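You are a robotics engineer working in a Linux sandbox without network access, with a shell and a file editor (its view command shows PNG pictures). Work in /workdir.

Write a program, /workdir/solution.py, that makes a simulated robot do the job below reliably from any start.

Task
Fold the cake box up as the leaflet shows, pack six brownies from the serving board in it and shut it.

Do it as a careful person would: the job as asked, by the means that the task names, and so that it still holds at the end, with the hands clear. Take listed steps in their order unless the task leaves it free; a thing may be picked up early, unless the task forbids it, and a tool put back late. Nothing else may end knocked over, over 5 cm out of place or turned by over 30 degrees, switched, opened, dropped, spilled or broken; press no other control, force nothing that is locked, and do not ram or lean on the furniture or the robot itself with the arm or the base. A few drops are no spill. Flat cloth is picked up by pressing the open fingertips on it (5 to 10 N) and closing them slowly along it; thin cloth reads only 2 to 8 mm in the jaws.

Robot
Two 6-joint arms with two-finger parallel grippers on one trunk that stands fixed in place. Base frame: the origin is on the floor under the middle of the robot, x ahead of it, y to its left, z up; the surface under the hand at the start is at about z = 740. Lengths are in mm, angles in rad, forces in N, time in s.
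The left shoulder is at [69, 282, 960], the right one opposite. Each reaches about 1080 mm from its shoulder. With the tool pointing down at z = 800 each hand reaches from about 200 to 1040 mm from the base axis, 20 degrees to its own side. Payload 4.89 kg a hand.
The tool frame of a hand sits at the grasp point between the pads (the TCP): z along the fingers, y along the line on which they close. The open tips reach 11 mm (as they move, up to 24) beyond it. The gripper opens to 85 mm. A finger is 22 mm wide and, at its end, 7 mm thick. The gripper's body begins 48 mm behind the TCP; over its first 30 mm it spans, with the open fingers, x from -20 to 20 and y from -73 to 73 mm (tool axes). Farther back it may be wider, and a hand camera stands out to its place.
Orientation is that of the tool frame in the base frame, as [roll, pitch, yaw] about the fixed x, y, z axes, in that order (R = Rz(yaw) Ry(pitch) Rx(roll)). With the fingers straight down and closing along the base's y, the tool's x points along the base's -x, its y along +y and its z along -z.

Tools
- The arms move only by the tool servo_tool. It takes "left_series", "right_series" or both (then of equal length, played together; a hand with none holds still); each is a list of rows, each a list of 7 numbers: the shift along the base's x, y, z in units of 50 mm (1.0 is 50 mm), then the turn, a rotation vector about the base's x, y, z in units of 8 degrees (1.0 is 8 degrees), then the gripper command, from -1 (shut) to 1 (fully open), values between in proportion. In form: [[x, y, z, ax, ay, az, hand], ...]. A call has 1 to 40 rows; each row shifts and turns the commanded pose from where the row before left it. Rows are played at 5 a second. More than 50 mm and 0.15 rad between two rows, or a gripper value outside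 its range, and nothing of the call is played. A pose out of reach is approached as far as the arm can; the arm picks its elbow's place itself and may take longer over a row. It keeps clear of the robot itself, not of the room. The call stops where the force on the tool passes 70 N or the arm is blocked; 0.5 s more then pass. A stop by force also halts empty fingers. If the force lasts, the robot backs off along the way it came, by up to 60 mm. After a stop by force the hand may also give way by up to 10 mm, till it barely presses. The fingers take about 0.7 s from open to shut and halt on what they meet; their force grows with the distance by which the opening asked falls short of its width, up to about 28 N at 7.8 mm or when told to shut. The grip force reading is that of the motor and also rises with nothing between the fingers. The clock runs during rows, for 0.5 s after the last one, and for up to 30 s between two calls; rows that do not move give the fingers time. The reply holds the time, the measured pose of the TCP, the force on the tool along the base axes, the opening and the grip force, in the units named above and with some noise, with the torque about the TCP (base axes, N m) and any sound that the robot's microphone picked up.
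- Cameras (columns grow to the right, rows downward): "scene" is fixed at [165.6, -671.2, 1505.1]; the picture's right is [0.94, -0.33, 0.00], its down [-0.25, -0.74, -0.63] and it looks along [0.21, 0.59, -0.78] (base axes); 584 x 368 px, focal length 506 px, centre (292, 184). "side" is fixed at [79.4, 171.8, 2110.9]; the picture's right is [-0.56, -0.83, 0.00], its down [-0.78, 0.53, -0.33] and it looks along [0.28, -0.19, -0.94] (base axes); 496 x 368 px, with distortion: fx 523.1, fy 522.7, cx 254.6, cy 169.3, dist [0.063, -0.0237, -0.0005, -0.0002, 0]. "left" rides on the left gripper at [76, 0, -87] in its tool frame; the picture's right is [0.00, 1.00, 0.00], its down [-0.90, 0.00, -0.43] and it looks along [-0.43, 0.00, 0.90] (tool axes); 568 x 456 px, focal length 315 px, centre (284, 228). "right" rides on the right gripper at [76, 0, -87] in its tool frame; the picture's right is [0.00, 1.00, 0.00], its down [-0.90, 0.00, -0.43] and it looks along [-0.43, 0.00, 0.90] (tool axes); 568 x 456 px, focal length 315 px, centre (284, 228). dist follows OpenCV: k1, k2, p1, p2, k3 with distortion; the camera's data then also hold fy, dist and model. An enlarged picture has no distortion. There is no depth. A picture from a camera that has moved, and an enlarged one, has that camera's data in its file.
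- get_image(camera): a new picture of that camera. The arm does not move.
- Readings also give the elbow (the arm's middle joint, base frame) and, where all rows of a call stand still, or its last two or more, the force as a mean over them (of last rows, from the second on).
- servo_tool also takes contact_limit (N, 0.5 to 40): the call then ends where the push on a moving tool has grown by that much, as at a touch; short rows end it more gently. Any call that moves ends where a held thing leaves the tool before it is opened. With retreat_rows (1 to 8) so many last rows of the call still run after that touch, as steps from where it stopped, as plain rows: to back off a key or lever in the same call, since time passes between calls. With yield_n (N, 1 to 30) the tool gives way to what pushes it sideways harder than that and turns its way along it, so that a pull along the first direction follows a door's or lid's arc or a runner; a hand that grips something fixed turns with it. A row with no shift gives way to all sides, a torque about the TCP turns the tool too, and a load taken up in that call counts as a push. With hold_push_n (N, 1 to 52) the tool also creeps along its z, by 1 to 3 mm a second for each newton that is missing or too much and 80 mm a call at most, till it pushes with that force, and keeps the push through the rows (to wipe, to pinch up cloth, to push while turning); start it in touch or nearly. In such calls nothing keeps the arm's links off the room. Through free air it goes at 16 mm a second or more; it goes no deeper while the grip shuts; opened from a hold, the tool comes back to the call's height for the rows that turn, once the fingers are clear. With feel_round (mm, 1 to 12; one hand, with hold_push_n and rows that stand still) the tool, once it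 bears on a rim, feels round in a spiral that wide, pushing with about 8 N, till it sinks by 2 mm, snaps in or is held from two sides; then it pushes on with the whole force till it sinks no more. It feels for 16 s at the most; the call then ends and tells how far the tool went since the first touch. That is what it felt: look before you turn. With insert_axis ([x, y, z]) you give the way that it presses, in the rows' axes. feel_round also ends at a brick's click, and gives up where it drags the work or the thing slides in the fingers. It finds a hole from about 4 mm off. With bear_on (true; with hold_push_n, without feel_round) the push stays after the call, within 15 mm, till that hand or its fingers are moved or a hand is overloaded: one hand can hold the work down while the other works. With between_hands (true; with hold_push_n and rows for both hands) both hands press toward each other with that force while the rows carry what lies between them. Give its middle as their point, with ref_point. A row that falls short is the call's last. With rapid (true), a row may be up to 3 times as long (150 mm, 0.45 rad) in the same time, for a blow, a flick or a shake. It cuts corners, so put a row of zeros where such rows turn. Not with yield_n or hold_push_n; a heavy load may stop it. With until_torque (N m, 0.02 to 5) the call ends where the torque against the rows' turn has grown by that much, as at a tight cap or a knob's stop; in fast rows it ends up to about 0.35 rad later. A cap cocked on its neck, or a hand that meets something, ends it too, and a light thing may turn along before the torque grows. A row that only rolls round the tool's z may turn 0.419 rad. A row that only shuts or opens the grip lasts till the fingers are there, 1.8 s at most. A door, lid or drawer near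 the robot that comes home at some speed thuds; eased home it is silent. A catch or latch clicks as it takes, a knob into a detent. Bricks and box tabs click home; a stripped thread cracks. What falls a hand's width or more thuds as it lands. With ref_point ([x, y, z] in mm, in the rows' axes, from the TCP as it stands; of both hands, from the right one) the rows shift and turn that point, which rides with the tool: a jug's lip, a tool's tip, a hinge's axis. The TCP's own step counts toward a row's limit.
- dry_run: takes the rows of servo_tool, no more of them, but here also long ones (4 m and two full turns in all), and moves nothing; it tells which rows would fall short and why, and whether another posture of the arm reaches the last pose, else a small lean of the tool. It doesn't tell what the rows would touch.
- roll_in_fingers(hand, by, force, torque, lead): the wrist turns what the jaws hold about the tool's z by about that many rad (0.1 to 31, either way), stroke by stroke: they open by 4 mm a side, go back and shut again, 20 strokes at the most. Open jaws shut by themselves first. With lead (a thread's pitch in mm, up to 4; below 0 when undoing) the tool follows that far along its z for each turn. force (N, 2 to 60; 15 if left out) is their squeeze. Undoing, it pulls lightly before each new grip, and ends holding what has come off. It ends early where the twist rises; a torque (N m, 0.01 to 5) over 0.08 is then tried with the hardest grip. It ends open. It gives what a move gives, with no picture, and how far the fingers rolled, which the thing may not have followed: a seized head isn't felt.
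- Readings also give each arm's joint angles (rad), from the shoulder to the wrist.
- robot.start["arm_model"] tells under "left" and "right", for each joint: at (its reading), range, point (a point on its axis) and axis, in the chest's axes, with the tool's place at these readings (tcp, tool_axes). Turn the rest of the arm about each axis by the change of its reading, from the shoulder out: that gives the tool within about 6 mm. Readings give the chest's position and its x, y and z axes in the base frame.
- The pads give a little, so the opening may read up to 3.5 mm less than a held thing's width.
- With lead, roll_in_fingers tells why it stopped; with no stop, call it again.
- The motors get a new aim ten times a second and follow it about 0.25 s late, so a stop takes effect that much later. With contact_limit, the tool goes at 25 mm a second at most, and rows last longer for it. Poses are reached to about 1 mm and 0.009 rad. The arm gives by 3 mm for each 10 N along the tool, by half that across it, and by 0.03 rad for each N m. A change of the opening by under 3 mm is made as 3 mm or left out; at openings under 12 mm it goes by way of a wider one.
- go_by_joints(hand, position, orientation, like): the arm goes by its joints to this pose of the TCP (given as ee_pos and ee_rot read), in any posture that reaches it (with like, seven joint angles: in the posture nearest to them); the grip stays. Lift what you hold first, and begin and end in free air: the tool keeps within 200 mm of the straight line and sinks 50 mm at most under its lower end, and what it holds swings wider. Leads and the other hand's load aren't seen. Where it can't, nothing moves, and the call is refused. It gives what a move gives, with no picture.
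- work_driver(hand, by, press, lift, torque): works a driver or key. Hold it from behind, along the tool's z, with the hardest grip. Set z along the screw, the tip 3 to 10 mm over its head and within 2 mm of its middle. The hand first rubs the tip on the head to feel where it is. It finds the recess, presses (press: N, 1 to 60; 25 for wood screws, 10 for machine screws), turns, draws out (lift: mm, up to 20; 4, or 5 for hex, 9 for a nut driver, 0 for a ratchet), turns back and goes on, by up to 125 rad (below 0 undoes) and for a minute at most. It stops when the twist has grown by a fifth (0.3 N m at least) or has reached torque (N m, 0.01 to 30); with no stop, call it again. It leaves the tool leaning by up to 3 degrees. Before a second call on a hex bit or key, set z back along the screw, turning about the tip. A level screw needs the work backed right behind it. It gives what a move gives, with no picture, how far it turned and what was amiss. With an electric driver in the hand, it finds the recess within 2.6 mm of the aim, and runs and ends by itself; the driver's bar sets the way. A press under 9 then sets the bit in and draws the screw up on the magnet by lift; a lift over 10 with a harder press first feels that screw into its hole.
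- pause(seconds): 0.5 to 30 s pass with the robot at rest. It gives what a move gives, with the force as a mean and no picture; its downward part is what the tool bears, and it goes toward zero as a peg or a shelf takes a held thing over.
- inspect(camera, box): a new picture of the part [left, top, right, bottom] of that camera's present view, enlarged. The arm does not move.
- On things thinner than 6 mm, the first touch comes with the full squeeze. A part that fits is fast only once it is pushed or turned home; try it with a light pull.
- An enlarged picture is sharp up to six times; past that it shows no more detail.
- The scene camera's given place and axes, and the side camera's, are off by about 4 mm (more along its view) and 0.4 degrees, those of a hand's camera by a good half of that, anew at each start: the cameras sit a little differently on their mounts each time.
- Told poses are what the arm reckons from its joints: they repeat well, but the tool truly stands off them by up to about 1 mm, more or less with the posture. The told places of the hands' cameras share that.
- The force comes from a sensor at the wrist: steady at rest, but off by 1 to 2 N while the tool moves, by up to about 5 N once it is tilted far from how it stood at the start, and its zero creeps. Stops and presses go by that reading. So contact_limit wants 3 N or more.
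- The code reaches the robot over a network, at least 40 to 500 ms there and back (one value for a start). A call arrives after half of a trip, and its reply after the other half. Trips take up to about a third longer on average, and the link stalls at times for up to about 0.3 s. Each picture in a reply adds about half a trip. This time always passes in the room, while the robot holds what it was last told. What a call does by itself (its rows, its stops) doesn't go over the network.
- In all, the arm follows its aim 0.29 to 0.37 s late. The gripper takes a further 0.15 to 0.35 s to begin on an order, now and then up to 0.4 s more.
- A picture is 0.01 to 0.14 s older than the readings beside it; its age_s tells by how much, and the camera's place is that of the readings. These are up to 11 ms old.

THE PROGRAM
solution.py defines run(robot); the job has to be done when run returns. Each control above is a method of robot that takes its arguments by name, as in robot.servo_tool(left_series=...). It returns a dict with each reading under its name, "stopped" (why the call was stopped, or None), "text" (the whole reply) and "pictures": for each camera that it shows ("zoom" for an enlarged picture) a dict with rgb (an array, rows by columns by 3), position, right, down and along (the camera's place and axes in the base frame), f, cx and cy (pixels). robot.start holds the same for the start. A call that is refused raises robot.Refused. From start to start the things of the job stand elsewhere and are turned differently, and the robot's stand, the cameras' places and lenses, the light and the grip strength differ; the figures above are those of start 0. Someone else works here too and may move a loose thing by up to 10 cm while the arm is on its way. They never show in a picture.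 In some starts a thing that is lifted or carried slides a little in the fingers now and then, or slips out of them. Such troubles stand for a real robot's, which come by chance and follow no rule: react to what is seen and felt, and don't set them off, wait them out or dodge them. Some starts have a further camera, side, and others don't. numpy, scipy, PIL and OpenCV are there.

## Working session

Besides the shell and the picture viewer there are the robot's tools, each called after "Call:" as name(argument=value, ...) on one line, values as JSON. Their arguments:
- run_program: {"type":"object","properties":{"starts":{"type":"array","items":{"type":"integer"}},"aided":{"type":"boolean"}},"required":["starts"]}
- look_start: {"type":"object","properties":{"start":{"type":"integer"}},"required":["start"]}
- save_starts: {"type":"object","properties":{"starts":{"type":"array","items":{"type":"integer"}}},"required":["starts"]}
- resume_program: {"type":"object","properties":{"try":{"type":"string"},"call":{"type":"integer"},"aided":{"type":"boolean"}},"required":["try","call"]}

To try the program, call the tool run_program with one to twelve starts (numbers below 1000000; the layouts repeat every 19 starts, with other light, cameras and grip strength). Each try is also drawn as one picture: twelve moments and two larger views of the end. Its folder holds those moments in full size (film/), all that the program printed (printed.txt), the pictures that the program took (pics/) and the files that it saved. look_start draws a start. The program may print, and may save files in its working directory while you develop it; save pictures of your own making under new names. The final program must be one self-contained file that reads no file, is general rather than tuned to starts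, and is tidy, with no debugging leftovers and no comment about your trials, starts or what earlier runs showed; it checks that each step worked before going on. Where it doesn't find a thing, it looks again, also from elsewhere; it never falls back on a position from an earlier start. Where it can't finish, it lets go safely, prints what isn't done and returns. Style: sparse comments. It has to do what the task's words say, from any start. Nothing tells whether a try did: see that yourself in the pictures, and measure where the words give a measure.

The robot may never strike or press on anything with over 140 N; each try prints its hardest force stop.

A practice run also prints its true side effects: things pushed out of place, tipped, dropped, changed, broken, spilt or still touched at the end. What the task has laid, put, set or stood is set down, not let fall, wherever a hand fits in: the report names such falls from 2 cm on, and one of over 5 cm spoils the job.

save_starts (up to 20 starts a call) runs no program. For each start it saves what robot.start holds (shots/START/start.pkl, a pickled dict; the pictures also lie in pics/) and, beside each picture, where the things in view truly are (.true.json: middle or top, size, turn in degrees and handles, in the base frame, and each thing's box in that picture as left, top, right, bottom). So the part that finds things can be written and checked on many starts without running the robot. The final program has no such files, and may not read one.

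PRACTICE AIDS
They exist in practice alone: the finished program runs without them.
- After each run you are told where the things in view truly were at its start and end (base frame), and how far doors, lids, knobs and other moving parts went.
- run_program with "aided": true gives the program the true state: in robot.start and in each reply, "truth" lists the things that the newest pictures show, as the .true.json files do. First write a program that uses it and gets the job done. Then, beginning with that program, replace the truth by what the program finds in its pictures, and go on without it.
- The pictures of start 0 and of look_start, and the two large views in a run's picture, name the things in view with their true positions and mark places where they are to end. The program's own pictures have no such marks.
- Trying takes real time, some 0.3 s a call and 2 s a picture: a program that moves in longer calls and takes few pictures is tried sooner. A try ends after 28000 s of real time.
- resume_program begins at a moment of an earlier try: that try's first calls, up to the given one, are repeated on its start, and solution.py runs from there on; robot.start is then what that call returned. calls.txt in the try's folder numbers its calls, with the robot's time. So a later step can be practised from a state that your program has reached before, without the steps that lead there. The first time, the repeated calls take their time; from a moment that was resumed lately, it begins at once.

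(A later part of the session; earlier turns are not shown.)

```bash
cd /workdir; cat dev/p1.py
```

```text
"""Fold the cake box as its leaflet shows, pack six brownies in it and shut it.

One hand holds the card down while the other folds. Card springs back, so each crease is
bent well past the angle at which it is to rest. Lengths are in mm, angles in degrees.
"""
import re
from contextlib import suppress
from itertools import product

import cv2
import numpy as np
from scipy.optimize import least_squares
from scipy.spatial.transform import Rotation

TABLE = 740.0
NEAR, BACK, UP = np.eye(3)

# The blank in its own frame: x across, y toward the lid, z up from the table.
CARD = 3.0
SIDE_HINGE, SIDE_WIDTH = 81.3, 39.7
EAR_HINGE = 83.0
FRONT_HINGE, BACK_HINGE, WALL = -86.5, 86.6, 39.0
WING_HINGE, WING_WIDTH = 77.0, 31.5
LID_LENGTH, FLAP_WIDTH = 163.2, 30.2
FLAP_HINGE = BACK_HINGE + WALL + LID_LENGTH

BROWNIE, BROWNIE_HEIGHT = 38.0, 22.0
BOARD_LENGTH, BOARD_WIDTH, BOARD_HEIGHT = 440.0, 75.0, 8.0

# Half the breadth of a fingertip, measured across the line on which the fingers close.
FINGER = 11.0


class Stuck(Exception):
    """A step did not work out."""


def sin(angle):
    return np.sin(np.radians(angle))


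def cos(angle):
    return np.cos(np.radians(angle))


def polar(radius, angle):
    return radius * np.array([cos(angle), sin(angle)])


def bearing(vector):
    return np.degrees(np.arctan2(vector[1], vector[0]))


def wrap(angle, period=360):
    return (angle + period / 2) % period - period / 2


def unit(vector):
    return np.asarray(vector, float) / np.linalg.norm(vector)


def rotation(vector):
    return Rotation.from_rotvec(vector).as_matrix()


def tip_reach(opening):
    return np.interp(opening, [0, 20, 45, 65, 85], [23.7, 23.5, 21.5, 17.5, 11.0])


def tip_of(pose):
    return pose[0] + pose[1][:, 2] * tip_reach(pose[2])


def raised(pose, height):
    return pose[0] + UP * height, *pose[1:]


class Frame:
    """A frame on the table whose y points along `heading`; `side` = -1 mirrors its x."""

    def __init__(self, x, y, heading, side=1):
        self.origin, self.heading, self.side = np.array([x, y, TABLE]), heading, side
        self.axes = np.array([[side * sin(heading), cos(heading), 0],
                              [-side * cos(heading), sin(heading), 0], [0, 0, 1]])

    def shifted(self, dx, dy, turn=0):
        return Frame(*self.to_base([dx, dy, 0])[:2], self.heading + turn, self.side)

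    def squared_to(self, other, turn=0):
        """This frame, turned by quarter turns till it points about like `other`, and on by `turn`."""
        heading = other.heading + wrap(self.heading - other.heading, 90) + turn
        return Frame(*self.origin[:2], heading, other.side)

    def to_base(self, points):
        return np.asarray(points, float) @ self.axes.T + self.origin

    def from_base(self, points):
        return (np.asarray(points, float) - self.origin) @ self.axes

    def patch(self, xs, ys, z):
        """A level grid of points in the base frame, with one row for each y."""
        return self.to_base(np.dstack([*np.meshgrid(xs, ys), np.full((len(ys), len(xs)), z)]))

    def pose(self, at, opening=0, lean=0, toward=BACK, camera=NEAR):
        """The hand with the middle of its fingertips at `at`, leaning to the side `toward`."""
        z = self.axes @ (-unit(toward) * sin(lean) - UP * cos(lean))
        y = unit(np.cross(z, self.axes @ camera))
        return self.to_base(at) - z * tip_reach(opening), np.c_[np.cross(y, z), y, z], opening

    def grip(self, z, opening, lean):
        """The hand round what stands at the origin, with the lowest corner of its fingertips at z."""
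        return self.pose([-5 * sin(lean), 0, z + FINGER * sin(lean)], opening, lean, NEAR)

    def jaws(self, one, other):
        """The hand with the inner corners of its fingertips at two points (y, z)."""
        front, back = sorted((np.array(one, float), np.array(other, float)), key=lambda p: p[0])
        return self.pose([0, *(front + back) / 2], np.linalg.norm(back - front), -bearing(back - front))


# ---------------------------------------------------------------- arms


class Arm:
    """Kinematics and rough shape of one arm."""

    JOINTS = [0, 1, 3, 4, 5, 6]

    def __init__(self, model, chest):
        self.zero, self.limits, self.points, self.axes = (
            np.array(model[key], float)[self.JOINTS] for key in ("at", "range", "point", "axis"))
        self.points += chest
        self.limits[2, 0] += 0.25  # short of a straight elbow
        self.axes /= np.linalg.norm(self.axes, axis=1, keepdims=True)
        self.tcp = np.add(model["tcp"], chest)
        self.tool = Rotation.from_matrix(np.transpose(model["tool_axes"])).as_matrix()

    def forward(self, joints):
        turned, shift, points, axes = np.eye(3), np.zeros(3), [], []
        for point, axis, turn in zip(self.points, self.axes,
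                                     rotation(self.axes * (joints - self.zero)[:, None])):
            points.append(turned @ point + shift)
            axes.append(turned @ axis)
            shift, turned = shift + turned @ (point - turn @ point), turned @ turn
        return turned @ self.tcp + shift, turned @ self.tool, np.array(points), np.array(axes)

    def inverse(self, joints, pose):
        """Joints for the pose, near the given ones, and their margin (rad; below 0: no reach)."""
        for _ in range(30):
            tcp, tool, points, axes = self.forward(joints)
            error = np.r_[pose[0] - tcp, 300 * Rotation.from_matrix(pose[1] @ tool.T).as_rotvec()]
            if np.linalg.norm(error) < 0.5:
                break
            jacobian = np.r_[np.cross(axes, tcp - points).T, 300 * axes.T]
            step = jacobian.T @ np.linalg.solve(jacobian @ jacobian.T + 25 * np.eye(6), error)
            joints = joints + step * min(1, 0.3 / np.abs(step).max())
        else:
            return joints, -1.0
        wrist_radius = np.linalg.norm((points[4] - points[0])[:2])
        return joints, min(*(joints - self.limits[:, 0]), *(self.limits[:, 1] - joints),
                           abs(np.sin(joints[4])), (wrist_radius - 160) / 150)

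    def capsules(self, joints, opening):
        tcp, tool, points, axes = self.forward(joints)
        tip, y, spread = tip_reach(opening), opening / 2, opening / 85
        hand = [((0, 0, -80), (0, 0, -270), 42), ((40, 0, -120), (80, 0, -100), 25),
                ((-43, 0, -92), (-43, 0, -110), 22)]
        for s in (-1, 1):
            hand += [((0, s * (y + 3), tip - 8), (0, s * (y + 5), tip - 42), 12),
                     ((0, s * (y + 5), tip - 45), (0, s * 20, -70), 19),
                     ((0, s * (y + 18), tip - 52), (0, s * (53 + 12 * spread), -62 - 22 * spread), 17)]
        out = axes[1] * np.sign(axes[1] @ (points[1] - points[0]))
        elbow = points[2] + out * ((points[1] - points[2]) @ out)
        down = axes[4] * np.sign(axes[4] @ (tcp - points[4]))
        links = [(points[4] - 15 * down, points[4] + 100 * down), (points[4], points[3] - 15 * out),
                 (points[3], points[2]), (points[2], elbow + 15 * out), (elbow, points[1])]
        return (np.r_[np.array([part[:2] for part in hand]) @ tool.T + tcp, links],
                np.r_[[part[2] for part in hand], 45, 45, 45, 62, 60])


def clearance(one, other):
    """The smallest gap between two sets of capsules."""
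    u, v = np.diff(one[0], axis=1), np.diff(other[0], axis=1).transpose(1, 0, 2)
    w = one[0][:, None, 0] - other[0][None, :, 0]
    uu, vv, uv, uw, vw = ((a * b).sum(-1) for a, b in ((u, u), (v, v), (u, v), (u, w), (v, w)))
    s = np.clip((uv * vw - uw * vv) / np.maximum(uu * vv - uv * uv, 1e-6), 0, 1)
    t = np.clip((uv * s + vw) / vv, 0, 1)
    s = np.clip((uv * t - uw) / uu, 0, 1)
    gap = np.linalg.norm(w + u * s[..., None] - v * t[..., None], axis=-1)
    return (gap - one[1][:, None] - other[1]).min()


class Hand:
    """One hand, moved through poses (TCP, tool axes, opening)."""

    def __init__(self, robot, name, readings):
        self.robot, self.name, self.readings = robot, name, readings
        self.arm = Arm(readings["arm_model"][name], readings["chest position"])
        self.aim = (*self.measured(), self.read("gripper_width").clip(0, 85))
        self.other, self.clicks = None, 0
        self.camera_error, self.wood_hues = np.zeros(6), []

    def read(self, key):
        return np.array(self.readings[f"{self.name}_{key}"], float)

    def measured(self):
        return self.read("ee_pos"), Rotation.from_euler("xyz", self.read("ee_rot")).as_matrix()

    def joints(self):
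        return self.read("joint angles")[Arm.JOINTS]

    def tip(self):
        return tip_of((*self.measured(), self.aim[2]))

    def wait(self):
        self.readings.update(self.robot.pause(seconds=0.6))

    def force(self):
        self.wait()
        return self.read("mean force")

    def view(self):
        picture = self.robot.get_image(camera=self.name)["pictures"][self.name]
        view = View(picture, self.camera_error, self.wood_hues)
        self.wood_hues = view.wood_hues
        return view

    def offset(self, shift, opening=None):
        return self.aim[0] + shift, self.aim[1], self.aim[2] if opening is None else opening

    def path(self, poses, step):
        path = [self.aim]
        for tcp, tool, opening in poses:
            tcp0, tool0, opening0 = path[-1]
            turn = Rotation.from_matrix(tool @ tool0.T).as_rotvec()
            count = int(np.ceil(max(np.linalg.norm(tcp - tcp0) / step, np.linalg.norm(turn) / 0.13, 0.5)))
            for k in np.arange(1, count + 1) / count:
                path.append((tcp0 + k * (tcp - tcp0), rotation(k * turn) @ tool0,
                             opening0 + k * (opening - opening0)))
        return path[1:]

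    def postures(self, path):
        joints = self.joints()
        for pose in path:
            joints, margin = self.arm.inverse(joints, pose)
            yield margin, self.arm.capsules(joints, pose[2])

    def ease(self, poses, other=None):
        """How well the arm goes through the poses, with the other hand where it is or at `other`.

        Below 0 it meets a joint's limit or the other arm; at 1 it has room to spare.
        """
        *_, (limit, obstacle) = self.other.postures(self.other.path([other or self.other.aim], 60))
        postures = list(self.postures(self.path(poses, 40)))
        if other:
            postures = postures[len(self.path(poses[:1], 40)) - 1:]
        return min(1, limit / 0.4 if other else 1,
                   *(min(margin / 0.4, clearance(shape, obstacle) / 20) for margin, shape in postures))

    def move(self, *poses, **options):
        if self.ease(poses) < 0:
            raise Stuck(f"the {self.name} arm has no room for a move")
        return self.play(*poses, **options)

    def play(self, *poses, step=40, rest=0, **options):
        """Go through the poses, `step` mm a row. Tells whether a touch ended the move."""
        path = self.path(poses, step)
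        path += path[-1:] * rest
        while path:
            rows = [[*(b[0] - a[0]) / 50, *Rotation.from_matrix(b[1] @ a[1].T).as_rotvec(degrees=True) / 8,
                     np.clip(b[2] / 42.5 - 1, -1, 1)] for a, b in zip([self.aim] + path, path[:40])]
            reply = self.robot.servo_tool(**{self.name + "_series": np.array(rows).tolist()}, **options)
            self.readings.update(reply)
            self.clicks += "".join(re.findall(r"heard:.*", reply["text"])).count("click")
            if not reply["stopped"]:
                self.aim, path = path[len(rows) - 1], path[len(rows):]
                continue
            row = re.search(r"row (\d+)", reply["stopped"])
            done = min(int(row[1]), len(rows)) if row else len(rows)
            self.aim = (*self.measured(), path[done - 1][2])
            if "left the tool" in reply["stopped"]:
                path = self.path(path[done:], max(step, 5))
            elif "contact_limit" in options:
                return True
            else:
                raise Stuck(f"the {self.name} hand was stopped: {reply['stopped']}")
        return False

    def touch(self, pose):
        return self.move(pose, step=1.5, contact_limit=3)

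    def press(self, force):
        self.move(self.aim, rest=5, hold_push_n=force, bear_on=True, insert_axis=[0, 0, -1])
        self.aim = (*self.measured(), self.aim[2])

    def let_go(self, shift=(0, 0, 0), step=8):
        """End a press. Its aim lay deeper than the hand, so the aim is taken anew in free air."""
        self.move(self.offset(UP * 30), self.offset(UP * 36 + shift), step=step, rest=3)
        self.aim = (*self.measured(), self.aim[2])

    def withdraw(self):
        """Set down a brownie, if one is held, let go and rise."""
        self.aim = (*self.measured(), self.aim[2])
        if BROWNIE - 3.5 < self.aim[2] < BROWNIE:
            self.play(self.offset(UP * (TABLE + 3 - self.tip()[2])), step=3, contact_limit=4)
        self.play(self.offset(0, min(85, self.aim[2] + 12)), rest=3)
        self.play(self.offset(UP * max(0, TABLE + 220 - self.tip()[2])), step=10)

    def travel(self, pose, height=70):
        """Go to a pose, round the other hand and with the fingertips at least `height` up on the way."""
        ends = [raised(end, max(0, TABLE + height - tip_of(end)[2])) for end in (self.aim, pose)]
        ways = [[*ends, pose]]
        if self.ease(ways[0]) < 0.6:
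            away = unit(((ends[0][0] + ends[1][0]) / 2 - self.other.aim[0]) * (1, 1, 0))
            ways += [[ends[0], *((end[0] + shift, *end[1:]) for end in ends), ends[1], pose]
                     for shift in (away * 50, away * 100)]
        self.move(*max(ways, key=lambda way: self.ease(way) - len(way) / 50), rest=1)


# ---------------------------------------------------------------- vision


class View:
    """A picture and its camera; `error` shifts and turns the camera in its own axes.

    `wood_hues` are the table's hues in that camera's earlier pictures.
    """

    def __init__(self, picture, error=np.zeros(6), wood_hues=()):
        self.picture = picture
        self.place(error)
        self.rgb = np.asarray(picture["rgb"], np.float32) + 2
        smooth = np.log(cv2.GaussianBlur(self.rgb, (0, 0), 1.0))
        self.hue, self.light = smooth[..., 2] - smooth[..., 0], smooth[..., 1]
        self.green = self.light - (smooth[..., 0] + smooth[..., 2]) / 2
        lit = self.light > np.percentile(self.light, 80) - 0.6
        # The table is the warmest of the colours that fill much of the picture.
        hues = self.hue[lit]
        hue = np.percentile(hues, 4)
        for _ in range(4):
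            hue = np.percentile(hues[(hues > hue - 0.1) & (hues < hue + 0.2)], 40)
        self.wood_hues = [*wood_hues, hue + 0.015]
        self.wood_hue = sorted(self.wood_hues)[len(self.wood_hues) // 4]
        wood = lit & (np.abs(self.hue - self.wood_hue) < 0.08)
        self.wood_light, self.wood_green = np.median(self.light[wood]), np.median(self.green[wood])
        # A brownie's top is reddish brown.
        self.cake = np.float32((self.light < self.wood_light - 0.15) & (self.hue < self.wood_hue + 0.33)
                               & (self.green < self.wood_green - 0.065))

    def place(self, error):
        told = np.transpose([self.picture[key] for key in ("right", "down", "along")])
        self.origin = self.picture["position"] + told @ error[:3]
        self.axes = told @ rotation(error[3:])

    def pixels(self, points):
        local = (points - self.origin) @ self.axes
        return (self.picture["f"] * local[..., :2] / np.maximum(local[..., 2:], 1)
                + [self.picture["cx"] - 0.5, self.picture["cy"] - 0.5])

    def points(self, pixels, z):
        """Where the pixels' rays meet the level z."""
        flat = (pixels - np.array([self.picture["cx"] - 0.5, self.picture["cy"] - 0.5])) / self.picture["f"]
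        rays = flat @ self.axes[:, :2].T + self.axes[:, 2]
        return self.origin + rays * ((z - self.origin[2]) / rays[..., 2])[..., None]

    def sample(self, image, points):
        pixels = self.pixels(points).astype(np.float32)
        return cv2.remap(image, pixels[..., 0], pixels[..., 1], cv2.INTER_LINEAR, borderValue=[np.nan] * 4)

    def card_map(self):
        """1 on card, whose hue lies between the wood's and white, 0 elsewhere, NaN on cake and in shade."""
        card = np.interp(self.hue - self.wood_hue, [0, 0.26, 0.33, 0.41], [0, 1, 1, 0])
        return np.float32(np.where((self.light > self.wood_light - 0.7) & (self.cake == 0), card, np.nan))


def outline(*corners, z=CARD, sides=(1, -1)):
    """Points and outward normals along a line that has the card on its left, and its mirror image."""
    rows = []
    for a, b in zip(np.array(corners, float), np.array(corners[1:], float)):
        along, length = unit(b - a), np.linalg.norm(b - a)
        for t in np.arange(2 + (length - 4) % 4 / 2, length - 1.9, 4):
            x, y = a + along * t
            rows += [(s * x, y, z, s * along[1], -along[0], 0) for s in sides]
    return np.array(rows)


def side_outline(s):
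    return outline((84.7, -133.5), (109, -133.5), (119.5, -113.5), (119.5, -83), (121, -83), (121, 83),
                   (119.5, 83), (119.5, 108), (109, 128), (84.7, 128), sides=[s])


def wing_outline(s):
    return outline((85, 133.1), (93, 139.6), (101, 149.6), (108.5, 163.6), (108.5, 270), (77, 282), sides=[s])


FRONT = outline((0, -169.5), (28, -169.5), (31, -172.5), (59, -172.5), (62, -169.5), (76.5, -169.5),
                (79.5, -132.3))
FRONT_WALL = outline((83.5, -125.5), (83.5, -96))
SLOTS = np.r_[outline((27, -77.3), (63.5, -77.3)), outline((63.5, -81.7), (27, -81.7))]
BACK_WALL = outline((83, 96), (83, 125.6))
FLAP = outline((72, 288.8), (61, 319), (0, 319))
LID = np.r_[wing_outline(1), wing_outline(-1), FLAP]
BLANK = np.r_[FRONT, side_outline(1), side_outline(-1), LID]
FRONT_RIM = outline((0, -88), (80.9, -88), z=41.5)
RIM = np.r_[FRONT_RIM, outline((80.9, -88), (80.9, 80), z=41.5)]


def search(views, edges, frame, radius, turns):
    """The frame, within `radius` of the given one, in which level edges match the pictures best."""
    cell, middle = 4.0, edges[:, :3].mean(0)
    arm = int(np.linalg.norm(edges[:, :3] - middle, axis=1).max() / cell) + 5
    half = int(radius / cell) + arm
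    centre = frame.to_base(middle)
    xs, ys = np.mgrid[-half:half + 1, -half:half + 1]
    grid = centre + cell * np.dstack([xs, ys, np.zeros_like(xs)])
    maps = np.array([view.sample(view.card_map(), grid) for view in views]) - 0.5
    card = (np.nansum(maps, 0) / np.maximum(np.isfinite(maps).sum(0), 1)).astype(np.float32)
    best = (-1, frame)
    for turn in turns:
        axes = frame.shifted(0, 0, turn).axes
        kernel = np.zeros((2 * arm + 1,) * 2, np.float32)
        for out in (-11, -5, 5, 11):
            cells = np.rint((edges[:, :3] + out * edges[:, 3:] - middle) @ axes.T / cell).astype(int) + arm
            np.add.at(kernel, (cells[:, 0], cells[:, 1]), -np.sign(out) / (2 * len(edges)))
        score = cv2.filter2D(card, -1, kernel)[arm:-arm, arm:-arm]
        if score.max() > best[0]:
            found = grid[arm:-arm, arm:-arm][np.unravel_index(score.argmax(), score.shape)] - axes @ middle
            best = (score.max(), Frame(*found[:2], frame.heading + turn, frame.side))
    return best


def find_edges(view, frame, edges, reach):
    """Which edge points show a step from card to wood within `reach`, and at which pixels."""
    offsets = np.arange(-reach - 2, reach + 2.1, 0.5)
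    points, normals = frame.to_base(edges[:, :3]), edges[:, 3:] @ frame.axes.T
    lines = points[:, None] + normals[:, None] * offsets[:, None]
    rgb = np.mean([view.sample(view.rgb, lines + t * np.cross(UP, normals)[:, None])
                   for t in (-1.5, -0.5, 0.5, 1.5)], 0)
    red = rgb[..., 0]
    pale = (rgb[..., 2] * np.exp(-view.wood_hue) - red) / 0.33
    inside = sum(pale[:, k:k - 8] for k in range(4)) / 4
    outside = sum(pale[:, k + 5:pale.shape[1] + k - 3] for k in range(4)) / 4
    level = red[:, 1:-7]
    plausible = ((inside > 0.55 * level) & (inside < 1.6 * level) & (outside < 0.5 * level)
                 & (red[:, 7:-1] > 0.25 * level) & (level > 0.55 * np.exp(view.wood_light)))
    step = np.nan_to_num(inside - outside)
    peak = np.where(plausible, step, 0).argmax(1).clip(1, step.shape[1] - 2)
    rows = np.arange(len(edges))
    before, top, after = (step[rows, peak + k] for k in (-1, 0, 1))
    found = plausible[rows, peak] & (top > 0.45 * level[rows, peak]) & (top >= np.maximum(before, after))
    at = offsets[peak + 4] + 0.25 * (after - before) / np.maximum(2 * top - before - after, 1e-3)
    beyond = points[:, None] + normals[:, None] * np.add.outer(at, [6, 9, 12])[..., None]
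    found &= np.nansum(view.sample(view.cake, beyond), 1) < 1.5
    return found, view.pixels(points + normals * at[:, None])[found]


def fit(views, frame, edges, calibrate=False):
    """Refine a frame on the edges in the views of one camera, with that camera's error if asked.

    Returns the frame, the error and which edge points were seen in their place.
    """
    error = np.zeros(6 if calibrate else 0)
    spread = np.array([100, 100, 100, 3, 3, 8, 0.005, 0.005, 0.005])[:3 + len(error)]

    def misfit(values, matches, slack):
        moved, gaps = frame.shifted(*values[:3]), []
        for view, (found, pixels) in zip(views, matches):
            if calibrate:
                view.place(values[3:])
            seen = moved.from_base(view.points(pixels, TABLE + edges[found, 2]))
            gaps.extend(((seen - edges[found, :3]) * edges[found, 3:]).sum(1))
        return np.r_[slack * np.arctan(np.divide(gaps, slack)), 2 * values / spread]

    for reach in (14, 10, 6, 3):
        matches = [find_edges(view, frame, edges, reach) for view in views]
        values = least_squares(misfit, np.r_[0, 0, 0, error], args=(matches, reach / 2), x_scale="jac").x
        misfit(values, matches, 1)
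        frame, error = frame.shifted(*values[:3]), values[3:]
    return frame, error, np.any([find_edges(view, frame, edges, 2)[0] for view in views], 0)


def firmness(edges, seen):
    """How many of the seen edge points' worth fix a frame in its worst direction."""
    points, normals = edges[seen, :3] - edges[:, :3].mean(0), edges[seen, 3:]
    rows = np.c_[normals[:, :2], np.cross(points, normals)[:, 2] / 60]
    return np.linalg.eigvalsh(rows.T @ rows)[0]


class Brownie(Frame):
    """A brownie on some level. If it stands on a side, it is thin along its x."""

    def __init__(self, x, y, heading, level, stands=False):
        super().__init__(x, y, heading)
        self.level, self.stands = level, stands
        self.size = np.roll([BROWNIE, BROWNIE, BROWNIE_HEIGHT], 1 if stands else 0)

    def corners(self):
        """The centres of its rounded corners."""
        middle = UP * (self.level + self.size[2] / 2)
        return self.to_base(middle + np.array(list(product((-1, 1), repeat=3))) * (self.size / 2 - 3))

    def share_seen(self, view):
        """How much of its top's middle looks like cake in a view."""
        xs, ys = (np.linspace(7 - half, half - 7, 9) for half in self.size[:2] / 2)
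        return view.sample(view.cake, self.patch(xs, ys, self.level + self.size[2])).mean()


def find_brownies(view, floor=lambda point: BOARD_HEIGHT):
    """The brownies in a view, fitted to their outlines; `floor` gives the level under a point."""
    tops = view.cake > 0
    mask = (tops | (view.light < view.wood_light - 1.45)).astype(np.uint8)
    for operation in (cv2.MORPH_CLOSE, cv2.MORPH_OPEN):
        mask = cv2.morphologyEx(mask, operation, np.ones((3, 3)))
    count, labels = cv2.connectedComponents(mask)
    directions, found = polar(1, np.arange(0, 360, 10)), []
    for label in np.flatnonzero(np.bincount(labels[tops], minlength=count)[1:] > 30) + 1:
        pixels = np.argwhere(labels == label)[:, ::-1].astype(float)
        middle = view.points(pixels.mean(0), TABLE + 20)
        scale = (middle - view.origin) @ view.axes[:, 2] / view.picture["f"]
        if not (scale > 0 and 0.4 < len(pixels) * (scale / BROWNIE) ** 2 < 3):
            continue
        z, extent = floor(middle), (pixels @ directions).max(0)

        def misfit(values, stands):
            corners = view.pixels(Brownie(*values[:3], z, stands).corners())
            return np.r_[(extent - (corners @ directions).max(0)) * scale - values[3], 2 * (values[3] - 2)]

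        fits = [(least_squares(misfit, [*middle[:2], turn, 2], loss="soft_l1", args=[stands]), stands)
                for stands, turns in ((False, (0, 30, 60)), (True, (0, 45, 90, 135))) for turn in turns]
        best, stands = min(fits, key=lambda each: each[0].cost)
        if best.fun.std() < 0.8 + scale / 2 and abs(best.x[3] - 2) < 1.5 + scale:
            found.append(Brownie(*best.x[:3], z, stands))
    return found
```

```bash
cd /workdir; head -c 29000 dev/p2.py
```

```text
# ---------------------------------------------------------------- the job


class FrontPlane:
    """Poses of the hand by points (u, z), where u is measured out from the front wall's hinge."""

    def __init__(self, box, x=0):
        self.frame = box.shifted(x, FRONT_HINGE)

    def pose(self, u, z, lean=0, opening=0):
        return self.frame.pose([0, -u, z], opening, lean)

    def at_crease(self, wall, lean, off, opening=0):
        """The fingertips `off` short of the crease atop the wall, which stands at the angle `wall`."""
        return self.pose(*polar(WALL, wall) + (0, CARD / 2) + polar(off, 90 + lean), lean, opening)

    def astride(self, inner, outer):
        return self.frame.jaws(*((-u, z) for u, z in (inner, outer)))

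    def from_outside(self, outer, opening=84, slant=130):
        return self.astride(outer + polar(opening, slant), outer)

    def from_inside(self, lean, opening):
        """The outer finger leaning over the top of the upright wall."""
        outer = (0, 41) + polar(26, lean - 90)
        return self.astride(outer - polar(opening, lean), outer)


class LidPlane:
    """Poses of the hand by points (y, z) in the plane in which the lid swings; at 180 it is shut."""

    def __init__(self, box):
        self.box = box

    @staticmethod
    def point(angle, along, off):
        return (BACK_HINGE, CARD / 2 + WALL) + polar(along, angle) + polar(off, angle - 90)

    def finger(self, tip, opening=0, lean=35):
        """One fingertip's inner corner at `tip`, the other on the side to which the hand leans."""
        return self.box.pose([0, *tip + np.sign(lean) * polar(opening / 2, -lean)], opening, lean)

    def on_lid(self, angle, along, off, opening=0, lean=35):
        return self.finger(self.point(angle, along, off), opening, lean)

    def behind(self, angle, y):
        """One finger on the lid, the other behind the back wall, where it keeps the box in place."""
        return self.box.jaws(self.point(angle, 60, CARD / 2), (y, 25))

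    def on_corner(self, gap, flap, down=26, squeeze=0, off=0):
        """One finger on the lid, which stands `gap` open, the other `down` the flap, bent by `flap`."""
        angle = 180 - gap
        on_flap = (self.point(angle, LID_LENGTH, off) + polar(down, angle + flap)
                   + polar(CARD / 2 - squeeze, angle + flap - 90))
        return self.box.jaws(self.point(angle, LID_LENGTH - 30, off + CARD / 2), on_flap)


class Job:
    """`front` is the hand at the box's front end, `rear` the one at its lid."""

    SPOTS = [(x, y) for y in (-29, 31) for x in (46, 0, -46)]

    def __init__(self, robot):
        self.robot, readings = robot, dict(robot.start)
        self.hands = [Hand(robot, name, readings) for name in ("left", "right")]
        self.hands[0].other, self.hands[1].other = self.hands[::-1]
        self.front = self.rear = self.box = self.board = None
        self.headroom = 70

    # Looking

    def scene(self):
        return View(self.robot.get_image(camera="scene")["pictures"]["scene"])

    def rest_pose(self, hand):
        """High up and near the hand's shoulder, swung out from the box."""
        shoulder = hand.arm.points[0]
        heading = bearing(self.box.origin - shoulder) + 35 * np.sign(shoulder[1])
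        return self.box.pose([*self.box.from_base(shoulder + [*polar(400, heading), 0])[:2], 300])

    def step_aside(self, hand):
        hand.travel(self.rest_pose(hand), self.headroom)

    def look(self, hand, y, x=-5, height=210, turn=0):
        """A view of a place from above, or aslant where the arm is too short for that."""
        toward = unit([*self.box.from_base(hand.arm.points[0])[:2] - (x, y), 0])
        camera = [*polar(1, turn), 0]
        poses = [self.box.pose([x, y, height] + toward * height * sin(lean), 0, lean, toward, camera)
                 for lean in (0, 8, 16, 24, 32)]
        hand.travel(max(poses, key=lambda pose: hand.ease([pose])), self.headroom)
        return hand.view()

    def locate(self, hand, edges, y=None):
        """Find the box anew by some of its edges, from over y or the hand's own end. Returns the view."""
        if y is None:
            y = -70 if hand is self.front else 130
        for x, height in ((-5, 210), (-5, 210), (-45, 280), (35, 280), (-5, 210)):
            view = self.look(hand, y, x, height)
            frame, _, seen = fit([view], self.box, edges)
            if firmness(edges, seen) >= 8:
                self.box = frame
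                return view
            frame = search([view, self.scene()], edges, self.box, 130, range(-45, 46, 3))[1]
            frame, _, seen = fit([view], frame, edges)
            if firmness(edges, seen) >= 8:
                self.box = frame
        raise Stuck("the box is not to be seen")

    def lies_flat(self, view, edges):
        return find_edges(view, self.box, edges, 2)[0].mean() > 0.4

    def survey(self):
        ahead = Frame(600, 0, 90)
        for x, turn in ((-170, 0), (-110, 40), (-110, -40)):
            for hand, y in zip(self.hands, (190, -190)):
                hand.travel(ahead.pose([x, y, 370], camera=[*polar(-1, turn), 0]), 300)
            views = [self.scene()] + [hand.view() for hand in self.hands]
            score, blank = search(views, BLANK, ahead, 420, range(0, 360, 3))
            brownies = [found.origin for view in views for found in find_brownies(view)
                        if np.linalg.norm(found.origin - blank.origin) < 500]
            if score > 0.45 and len(brownies) > 2:
                break
        else:
            raise Stuck("the blank and the brownies are not to be seen")
        side = -np.sign(blank.from_base(np.median(brownies, 0))[0])
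        self.box = Frame(*blank.origin[:2], blank.heading, side)
        self.front, self.rear = self.hands if side > 0 else self.hands[::-1]

        views = []
        for hand in self.hands:
            hand.travel(self.rest_pose(hand), 300)
        for hand, y in ((self.rear, 110), (self.front, 30)):
            self.step_aside(hand.other)
            views += self.calibrate(hand, y)
        self.find_board(views)

    def calibrate(self, hand, y):
        """Find how the hand's camera really sits, from views of the blank with the wrist turned."""
        for _ in range(3):
            views = [self.locate(hand, BLANK, y)]
            views += [self.look(hand, y, turn=turn) for turn in (45, -45)]
            frame, error, _ = fit(views, self.box, BLANK, calibrate=True)
            if sum(firmness(BLANK, find_edges(view, frame, BLANK, 2)[0]) >= 8 for view in views) >= 2:
                self.box, hand.camera_error = frame, error
                return views
        raise Stuck("the views of the blank do not agree")

    def find_board(self, views):
        """The frame of the row of brownies."""
        places = []
        for extra in (None, (-90, -60), (-90, 80), (-20, 0)):
            if extra:
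                views = [self.look(self.front, extra[1], extra[0], 280)]
            for view in views:
                for found in find_brownies(view):
                    if all(np.linalg.norm(found.origin - place) > 30 for place in places):
                        places.append(found.origin)
            lines = [Frame(*a[:2], bearing(b - a)) for a in places for b in places if a is not b]
            rows = [[place for place in places if abs(line.from_base(place)[0]) < 15] for line in lines]
            row = max(rows, key=len, default=[])
            if len(row) >= 6:
                break
        if len(row) < 4:
            raise Stuck("the serving board is not to be seen")
        middle = np.mean(row, 0)
        turn = wrap(bearing(np.linalg.svd(row - middle)[2][0]) - self.box.heading, 180)
        self.board = Frame(*middle[:2], self.box.heading + turn, self.box.side)

    # Holding and bending

    def holding(self, x, y, toward, lean=33, level=CARD):
        """The closed fingers on the card, leaning out of the other hand's way."""
        return self.box.pose([x, y, level], 0, lean, toward, np.cross(toward, UP) * np.sign(toward[1]))

    def hold(self, hand, pose, force):
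        hand.travel(raised(pose, 55))
        if hand.move(raised(pose, 9), step=5, contact_limit=5) or not hand.touch(raised(pose, -6)):
            hand.let_go()
            return False
        hand.press(force)
        return True

    def hold_and_locate(self, hand, edges, hold, force, look_at=None):
        """Pin the box down, then have the other hand see where it lies."""
        for _ in range(3):
            self.step_aside(hand.other)
            pose = self.holding(*hold)
            held = self.hold(hand, pose, force)
            self.locate(hand.other, edges, look_at)
            if held and np.linalg.norm(tip_of(self.holding(*hold)) - tip_of(pose)) < 12:
                return
            hand.let_go()
        raise Stuck("the box could not be held down")

    def beside(self, hinge, out, camera=NEAR, level=0):
        """Poses by (r, z) that put the narrow side of the closed fingers at r out from a hinge."""
        return lambda r, z: self.box.pose(hinge + out * (r + FINGER) + UP * (z + level), camera=camera)

    def camera_side(self, hand, *places):
        """The side, front or back, on which the camera suits the arm better with the hand turned across."""
        return max((BACK, -BACK),
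                   key=lambda camera: hand.ease([self.box.pose(place, camera=camera) for place in places]))

    def feel_table(self, hand, hinge, out, camera, clear):
        """As `beside`, with the table's level felt at r = `clear` or, where it ends, through the card."""
        at = self.beside(hinge, out, camera)
        for r, cover in ((clear, 0), (0, CARD)):
            hand.travel(at(r, cover + 5))
            hand.touch(at(r, cover - 4))
            level = hand.tip()[2] - TABLE - cover
            if level > -1:
                break
        hand.move(at(r, 12), at(clear, 12), at(clear, 3), step=10)
        return self.beside(hinge, out, camera, level)

    def fold_panel(self, hand, hinge, out, width, tail, times=1, camera=NEAR):
        """Raise a flat panel by friction on its edge, then bend it on through the points of `tail`."""
        at = self.feel_table(hand, hinge, out, camera, width + 6)
        idle = hand.force()
        # The first stroke slips off, but leaves the edge high enough for the second.
        hand.move(at(width + 6, 0.3), at(width, 0.3), at(width - 10, 0),
                  *(at(width * cos(a) - 11, width * sin(a)) for a in (6, 12, 18, 24)),
                  at(width + 6, 0.45 * width), at(width + 6, 0.6), step=3.5)
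        hand.move(at(width + 1, 0.5), at(width - 7, 0), *self.arc(at, width, range(12, 61, 6)),
                  at(0, 0.68 * width), step=3)
        risen = (hand.force() - idle) @ self.box.axes @ out > 2
        for _ in range(times if risen else 0):
            hand.move(*(at(*point) for point in tail), step=4, rest=2)
            hand.move(*(at(*point) for point in tail[::-1]), at(14, 0.7 * width), step=8)
        hand.move(at(25, 0.75 * width), at(25, 70), step=10)
        return risen

    @staticmethod
    def arc(at, width, angles):
        return [at(width * cos(a) - 7 * min(1, (90 - a) / 50), width * (sin(a) - 0.1) - 1.5) for a in angles]

    # The steps

    def fold_side(self, s):
        edges = np.r_[FRONT, SLOTS, LID, BACK_WALL, side_outline(-1)]

        def roles(end):
            """The working hand, the middle of the hinge for it, and the place and lean of the other hand."""
            return (self.rear if end > 0 else self.front, NEAR * SIDE_HINGE * s + BACK * 15 * end,
                    (-42 * s, -30 * end, -BACK * 0.9 * end - NEAR * 0.3 * s))

        def ease(hand, hinge, hold):
            at = self.beside(hinge, NEAR * s)
            poses = [at(SIDE_WIDTH + 6, 70), at(SIDE_WIDTH + 6, 0), at(-28, 10)]
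            return hand.ease(poses, self.holding(*hold))

        hand, hinge, hold = max(map(roles, (-1, 1)), key=lambda plan: ease(*plan))
        self.hold_and_locate(hand.other, edges, hold, 50)
        for _ in range(3):
            risen = self.fold_panel(hand, hinge, NEAR * s, SIDE_WIDTH,
                                    [(-10, 27), (-21, 26), (-27, 19), (-28, 10)], 4)
            view = self.locate(hand, edges)
            if risen and not self.lies_flat(view, side_outline(s)):
                hand.other.let_go()
                return
        raise Stuck("a side did not come up")

    def work_place(self):
        """A place beside the board, with room for a finger between, where both arms work at ease."""
        front, rear = self.front, self.rear

        def ease(box):
            at_front = [*(box.pose([x, -105, z]) for x, z in ((135, 70), (135, 10), (-135, 10))),
                        FrontPlane(box).from_outside((60, 8))]
            at_lid = [box.pose([-135, 105, 70]), box.pose([0, 335, 0]),
                      *(box.pose([0, 312, z], 0, 35) for z in (40, 150))]
            return min(0.55, front.ease(at_front, self.rest_pose(rear)),
                       rear.ease(at_lid, self.rest_pose(front)))

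        reach = (-10, -190) if self.box.side > 0 else (0, -50)
        return max((self.board.shifted(BOARD_WIDTH / 2 + 36 + SIDE_HINGE + SIDE_WIDTH, y)
                    for y in np.linspace(*reach, 10)), key=ease)

    def slide_blank(self):
        """Take the blank by its raised side and draw it to the work place."""
        goal, grip = self.work_place(), [SIDE_HINGE, 0, 16]
        edges = np.r_[FRONT, SLOTS, LID, side_outline(-1)]

        def ease(hand, camera):
            poses = [frame.pose(grip, camera=camera) for frame in (self.box, goal)]
            return hand.ease(poses, self.rest_pose(hand.other))

        hand, camera = max(product(self.hands, (-BACK, BACK)), key=lambda plan: ease(*plan))
        self.step_aside(hand.other)
        for _ in range(4):
            self.locate(hand, edges, 30)
            turn, shift = wrap(goal.heading - self.box.heading), goal.origin - self.box.origin
            if abs(turn) < 2 and np.linalg.norm(shift) < 6:
                return
            frames = [self.box]
            for k in np.linspace(0, 1, 9):
                frame = Frame(*(self.box.origin + k * shift)[:2], self.box.heading + k * turn, goal.side)
                gap = self.board.from_base(frame.to_base(BLANK[:, :3]))[:, 0].min() - BOARD_WIDTH / 2
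                origin = frame.origin + self.board.axes[:, 0] * max(0, 15 - gap)
                frames.append(Frame(*origin[:2], frame.heading, goal.side))
            hand.travel(self.box.pose([SIDE_HINGE + 3, 0, 60], 40, camera=camera))
            astride = self.box.pose(np.add(grip, NEAR * 3), 40, camera=camera)
            if not hand.move(astride, step=5, contact_limit=5):
                hand.move(self.box.pose(grip, camera=camera), step=1, rest=4)
                hand.move(*(frame.pose(grip, camera=camera) for frame in frames), step=8, rest=2)
                hand.move(hand.offset(0, 24), rest=3)
                self.box = goal
            hand.move(hand.offset(UP * 50), step=15)
        raise Stuck("the blank could not be drawn clear of the board")

    def fold_sides(self):
        self.fold_side(1)
        self.slide_blank()
        self.fold_side(-1)

    def fold_ear(self, hand, s, end):
        """Sweep a finger round the ear's hinge, rising so that the ear's tip does not drag on the floor."""
        way = [(135, 92, 12), (125, 104, 12)]
        for a in (*range(-10, 160, 20), 160):
            along, across = polar(28, a + 90), polar(1, a)
            way.append((*EAR_HINGE + along + (1.5 + np.abs(across) @ [FINGER, 8]) * across,
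                        np.interp(a, (30, 110), (12, 18))))
        way = [self.box.pose([s * x, end * y, z]) for x, y, z in way]
        hand.travel(way[0])
        if not hand.move(*way, step=6, contact_limit=10):
            hand.move(*way[:-6:-1], step=10)
        hand.move(hand.offset(self.box.axes @ [0, 4 * end, 52]), step=10)
        if end < 0:
            # The ear has drawn its side outward; the side has to stand upright for the front wall.
            at = self.beside(NEAR * SIDE_HINGE * s - BACK * 50, NEAR * s)
            hand.travel(at(24, 27))
            hand.move(at(-2, 27), at(15, 27), at(15, 70), step=6)

    def ear_is_in(self, view, s, end):
        """The ear's fluted top edge shows along the end of the tray."""
        ears = [self.box.shifted(s * SIDE_HINGE, end * EAR_HINGE, turn * s * end * self.box.side)
                for turn in (-15, -9, -3, 3)]
        lines = np.vstack([ear.patch(-s * np.arange(6, 37), np.arange(-6, 7), 40) for ear in ears])
        light = np.log(view.sample(view.rgb, lines).sum(2))
        return np.median(np.abs(light[:, 6:] + light[:, :-6] - 2 * light[:, 3:-3]), 1).max() > 0.22

    def fold_ears(self):
        for hand, end, edges, wall, y, force in ((self.rear, 1, LID, BACK_WALL, -45, 25),
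                                                 (self.front, -1, np.r_[FRONT, SLOTS], FRONT_WALL, 50, 40)):
            self.hold_and_locate(hand.other, edges, (0, y, -BACK * end), force)
            out = (-end, end)
            for _ in range(3):
                for s in out:
                    self.fold_ear(hand, s, end)
                view = self.locate(hand, np.r_[edges, wall])
                out = [s for s in out if not self.ear_is_in(view, s, end)]
                if not out:
                    break
            else:
                raise Stuck("an ear did not turn in")
            if hand is self.rear:
                self.front.let_go()

    def lift_front_edge(self):
        """Stroke the inner wall's edge upward, till it stays high enough for a finger to pass under it."""
        hand = self.front
        camera = self.camera_side(hand, [0, -190, 0], [0, -150, 30])
        at = self.feel_table(hand, BACK * FRONT_HINGE, -BACK, camera, 90)
        hand.move(at(90, 0.3), at(76, 0), *(at(*polar(76 - 0.15 * a, a)) for a in range(5, 41, 5)),
                  at(92, 48), at(90, 1), step=4)
        hand.move(at(83, 1), at(80, 4), at(76, 14), at(70, 24), at(66, 28), step=4, rest=1)
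        hand.move(at(90, 26), at(95, 70), step=8)

    def crease_front(self):
        """Bend the crease at the wall's top far over, with the jaws as a splint on the crease next to it."""
        hand = self.front
        for _ in range(3):
            self.lift_front_edge()
            plane = max((FrontPlane(self.box, x) for x in (0, 40, -40)), key=lambda plane: min(
                0.6, hand.ease([plane.from_outside((88, 8)), plane.at_crease(3, 38, 4)])))
            hand.move(plane.from_outside((88, 50)), plane.from_outside((88, 8)), rest=2)
            under = map(plane.from_outside, ((50, 8), (41, 12), (32, 15)))
            if not hand.move(*under, step=4, contact_limit=16):
                hand.move(plane.from_outside((30, 21), 40), plane.from_outside((30, 25), 20),
                          step=1.5, rest=2)
                hand.move(plane.at_crease(40, -50, -1, 8), plane.at_crease(40, -50, -1), step=1, rest=4)
                if hand.read("gripper_width") > 1.5:
                    break
            hand.move(plane.from_outside((88, 25)), plane.from_outside((88, 50)), step=8)
        else:
            raise Stuck("the front wall did not come up")
        hand.move(*(plane.at_crease(40, lean, -1) for lean in range(-45, 1, 5)),
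                  *(plane.at_crease(wall, 0, 0) for wall in (30, 20, 10, 3)), step=3)
        hand.move(*(plane.at_crease(3, lean, lean / 10) for lean in range(2, 39, 4)), rest=2)
        hand.move(*(plane.at_crease(wall, 32 - wall / 4, 5) for wall in range(10, 61, 10)),
                  plane.at_crease(45, 10, 5), step=4)
        hand.move(hand.offset(0, 50), rest=3)
        hand.move(plane.pose(25, 100, 0, 64), step=15)

    def roll_front(self):
        """One finger raises the front wall, the other rolls the inner wall over till its tabs click in."""
        hand, plane = self.front, FrontPlane(self.box)
        self.crease_front()
        hand.clicks = 0
        for attempt in range(3):
            hand.move(plane.from_outside((85, 60), 84, 145), rest=3)
            hand.move(*map(plane.from_outside, ((48, 9), (30, 11), (18, 19), (1, 27))),
                      plane.from_outside((0, 33), 84, 124), step=5, rest=2)
            # The second finger passes over the inner wall's edge and bears on its face.
            hand.move(plane.from_outside((0, 33), 42, 124), step=3, rest=3)
            for inner, z in (((-22, 55), 31), ((-24, 44), 27), ((-25, 33), 22), ((-25, 22), 19)):
                hand.move(plane.astride(inner, (0, z)), step=3, rest=3)
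            # Closing aslant lifts the tabs over the floor; they spring into their slots as the jaws open.
            lean = 19 + 3 * attempt
            hand.move(plane.from_inside(8, 31), step=1, rest=3)
            for opening in (30, 25, 20, 15, 10):
                hand.move(plane.from_inside(lean, opening), step=1, rest=3)
            hand.move(plane.from_inside(lean, 24), plane.pose(-3.5, 19, 0, 30), step=1, rest=3)
            hand.move(plane.pose(-3.5, 70, 0, 30), step=15)
            hand.move(plane.pose(-5, 70), rest=4)
            hand.move(plane.pose(-5, 30), step=3, contact_limit=20)
            hand.move(plane.pose(-5, 90), step=15)
            if hand.clicks >= 2:
                self.rear.let_go()
                return
        raise Stuck("the tabs did not click into their slots")

    def fold_back_wall(self):
        """Hold the back wall down and tip the tray up against it."""
        hand = self.front
        self.hold_and_locate(self.rear, RIM, (0, 110, BACK), 30)

        def place(angle, gap=-4):
            y, z = (BACK_HINGE, 1.5) + polar(174.6 + gap, 180 - angle) + polar(24, 90 - angle)
            return [0, y - FINGER, z]

        camera = self.camera_side(hand, *map(place, (0, 45, 90)))

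        def at(*where):
            return self.box.pose(place(*where), camera=camera)

        hand.travel(at(0, 12))
        idle = hand.force()
        hand.move(*map(at, range(0, 91, 5)), step=8)
        bent = np.linalg.norm(hand.force() - idle) > 2
        hand.move(*map(at, range(80, 39, -10)), at(40, 25), step=8)
        hand.move(self.box.pose([0, -60, 220], camera=camera))
        self.rear.let_go(step=2)
        self.rear.move(self.rear.offset(UP * 10), step=2)
        self.rear.move(self.rear.offset(self.box.axes @ [0, 60, 120]), step=15)
        self.headroom = 170
        if not bent:
            raise Stuck("the back wall was not folded")

    def fold_lid(self):
        """Press the lid back on the table, which tips the tray up, and fold its wings and flap."""
        front, rear = self.front, self.rear

        def on_lid(angle):
            return self.box.pose([0, *(BACK_HINGE, 7) + polar(78, angle)], 0, 33, -BACK)

        self.step_aside(rear)
        front.move(self.box.pose([0, 100, 160], 0, 33, -BACK), on_lid(50))
        front.move(*map(on_lid, (35, 25, 15, 5)), step=5)
        if not front.touch(front.offset(UP * -17)):
            raise Stuck("the lid could not be held down")
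        front.press(50)
        wing = [(-8, 21), (-17, 20), (-23, 15), (-26, 9), (-28, -1)]
        panels = [(wing_outline(s), NEAR * WING_HINGE * s + BACK * 220, NEAR * s, WING_WIDTH, wing)
                  for s in (-1, 1)]
        panels.append((FLAP, BACK * FLAP_HINGE, BACK, FLAP_WIDTH, [(-4, 20)]))
        self.locate(rear, LID, 290)
        for edges, hinge, out, width, tail in panels:
            camera = self.camera_side(rear, hinge + out * 50, hinge) if edges is FLAP else NEAR
            if not any(self.fold_panel(rear, hinge, out, width, tail, 1, camera) for _ in range(3)):
                raise Stuck("a wing or the flap did not come up")
        self.step_aside(rear)
        front.let_go(step=4)
        front.move(*map(on_lid, (25, 35, 45)), self.box.pose([0, 90, 130], 0, 33, -BACK), step=6)
        # The lid may outweigh the tray and leave it tipped up.
        front.move(self.box.pose([0, 40, 130]))
        front.move(self.box.pose([0, 40, CARD + 3]), step=5, contact_limit=4)
        front.move(self.box.pose([0, 40, 130]), step=20)

    def floor(self, point):
        """The level of what lies under a point."""
        if (np.abs(self.box.from_base(point)[:2]) < SIDE_HINGE).all():
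            return CARD
        on_board = (np.abs(self.board.from_base(point)[:2]) < (BOARD_WIDTH / 2, BOARD_LENGTH / 2)).all()
        return BOARD_HEIGHT if on_board else 0

    def no_room(self, place, brownies):
        """A wall or another brownie is where the open fingers would go."""
        fingers = place.patch((-FINGER, FINGER), np.r_[-42:-25:4, 26:43:4], 0)
        walls = np.abs(np.abs(self.box.from_base(fingers)[..., :2]).max(2) - SIDE_HINGE)
        return walls.min() < 4 or any(
            np.abs(other.from_base(fingers[1:-1])[..., :2]).max(2).min() < BROWNIE / 2 for other in brownies)

    def plan_grip(self, brownie, others, goal):
        """The hand, its lean and the brownie's frame, turned so that the fingers close along its y."""
        def merit(hand, lean, turn):
            place = brownie.squared_to(self.box, turn)
            poses = [place.grip(90, 52, lean), place.grip(10, 52, lean)]
            if brownie.stands:
                # Its top faces away from the wall it fell off, and ends up if it faces the camera.
                cost = 5 * abs(place.axes[:, 1] @ brownie.axes[:, 0]) - 0.3 * self.open_side(place)
            else:
                poses.append(goal.grip(70, 46, lean))
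                cost = abs(turn) / 100 + 2 * self.no_room(place, others)
            return hand.ease(poses, self.rest_pose(hand.other)) - lean / 100 - cost

        hand, lean, turn = max(product((self.front, self.rear), (0, 16), (0, 90, -90, 180)),
                               key=lambda plan: merit(*plan))
        return hand, lean, brownie.squared_to(self.box, turn)

    def open_side(self, place):
        """1 if the place's x points away from the nearest wall, else -1."""
        local = [self.box.from_base(place.to_base(NEAR * x))[:2] for x in (-1, 1)]
        return 2 * np.abs(np.abs(local).max(1) - SIDE_HINGE).argmax() - 1

    def pick(self, hand, lean, place, brownie, opening):
        """Grip the brownie. Returns the grip's place and its height, or None."""
        over = place.grip(90, 52, lean)
        inward = unit((hand.arm.points[0] - over[0]) * (1, 1, 0))
        hand.travel((over[0] + inward * 80 + UP * 80, *over[1:]), self.headroom)
        hand.move(over, rest=2)
        view = hand.view()
        seen = [other for other in find_brownies(view, self.floor)
                if other.stands == brownie.stands and np.linalg.norm(other.origin - brownie.origin) < 30]
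        if seen:
            place, brownie = seen[0].squared_to(place), seen[0]
        elif not brownie.share_seen(view) > 0.9:
            return None
        if brownie.stands:
            place = place.shifted(4 * self.open_side(place), 0)
        depth = brownie.size[2] - 17
        z = brownie.level + depth
        hand.move(place.grip(max(z + 30, 50), 52, lean))
        if hand.move(place.grip(z, 52, lean), step=4, contact_limit=4):
            if hand.tip()[2] > TABLE + BOARD_HEIGHT + 7:
                hand.move(hand.offset(UP * 40))
                return None
            z = BOARD_HEIGHT + depth
        # Cake dents easily: close in small steps, to just under its width.
        for _ in range(3):
            hand.move(*(place.grip(z, opening + gap, lean) for gap in (9.6, 6.4, 3.2, 0)), rest=4)
            hand.wait()
            if hand.read("gripper_width") < BROWNIE - 0.6:
                break
        return place, z

    def rim_in_place(self, view):
        """The front wall's top edge shows wherever the picture's border and the fingers allow."""
        in_view = view.sample(view.light, self.box.to_base([FRONT_RIM[:, :3]])) > view.wood_light - 1
        return find_edges(view, self.box, FRONT_RIM, 4)[0].sum() >= 0.4 * in_view.sum()

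    def carry(self, hand, lean, place, z, spot):
        """Set the held brownie down on a spot, or back on its place if the spot is gone or blocked."""
        def set_down(place, z):
            hand.move(place.grip(z + 0.3, opening, lean), step=3, rest=2, contact_limit=4)
            return hand.tip()[2] < TABLE + z + 15

        opening, goal = hand.aim[2], self.box.shifted(*spot)
        way = [place, goal]
        if self.floor(place.origin) != CARD:
            # In over a side wall, clear of the lid and of the brownies packed before.
            way.insert(1, self.box.shifted(np.sign(self.box.from_base(place.origin)[0]) * 140, spot[1]))
        way = [frame.grip(53, opening, lean) for frame in way]
        hand.move(*way, step=20, rest=1)
        if not (self.rim_in_place(hand.view()) and set_down(goal, CARD + 5)):
            hand.move(*way[::-1], step=20, rest=1)
            set_down(place, z)
        hand.move(hand.offset(0, 46), re
```

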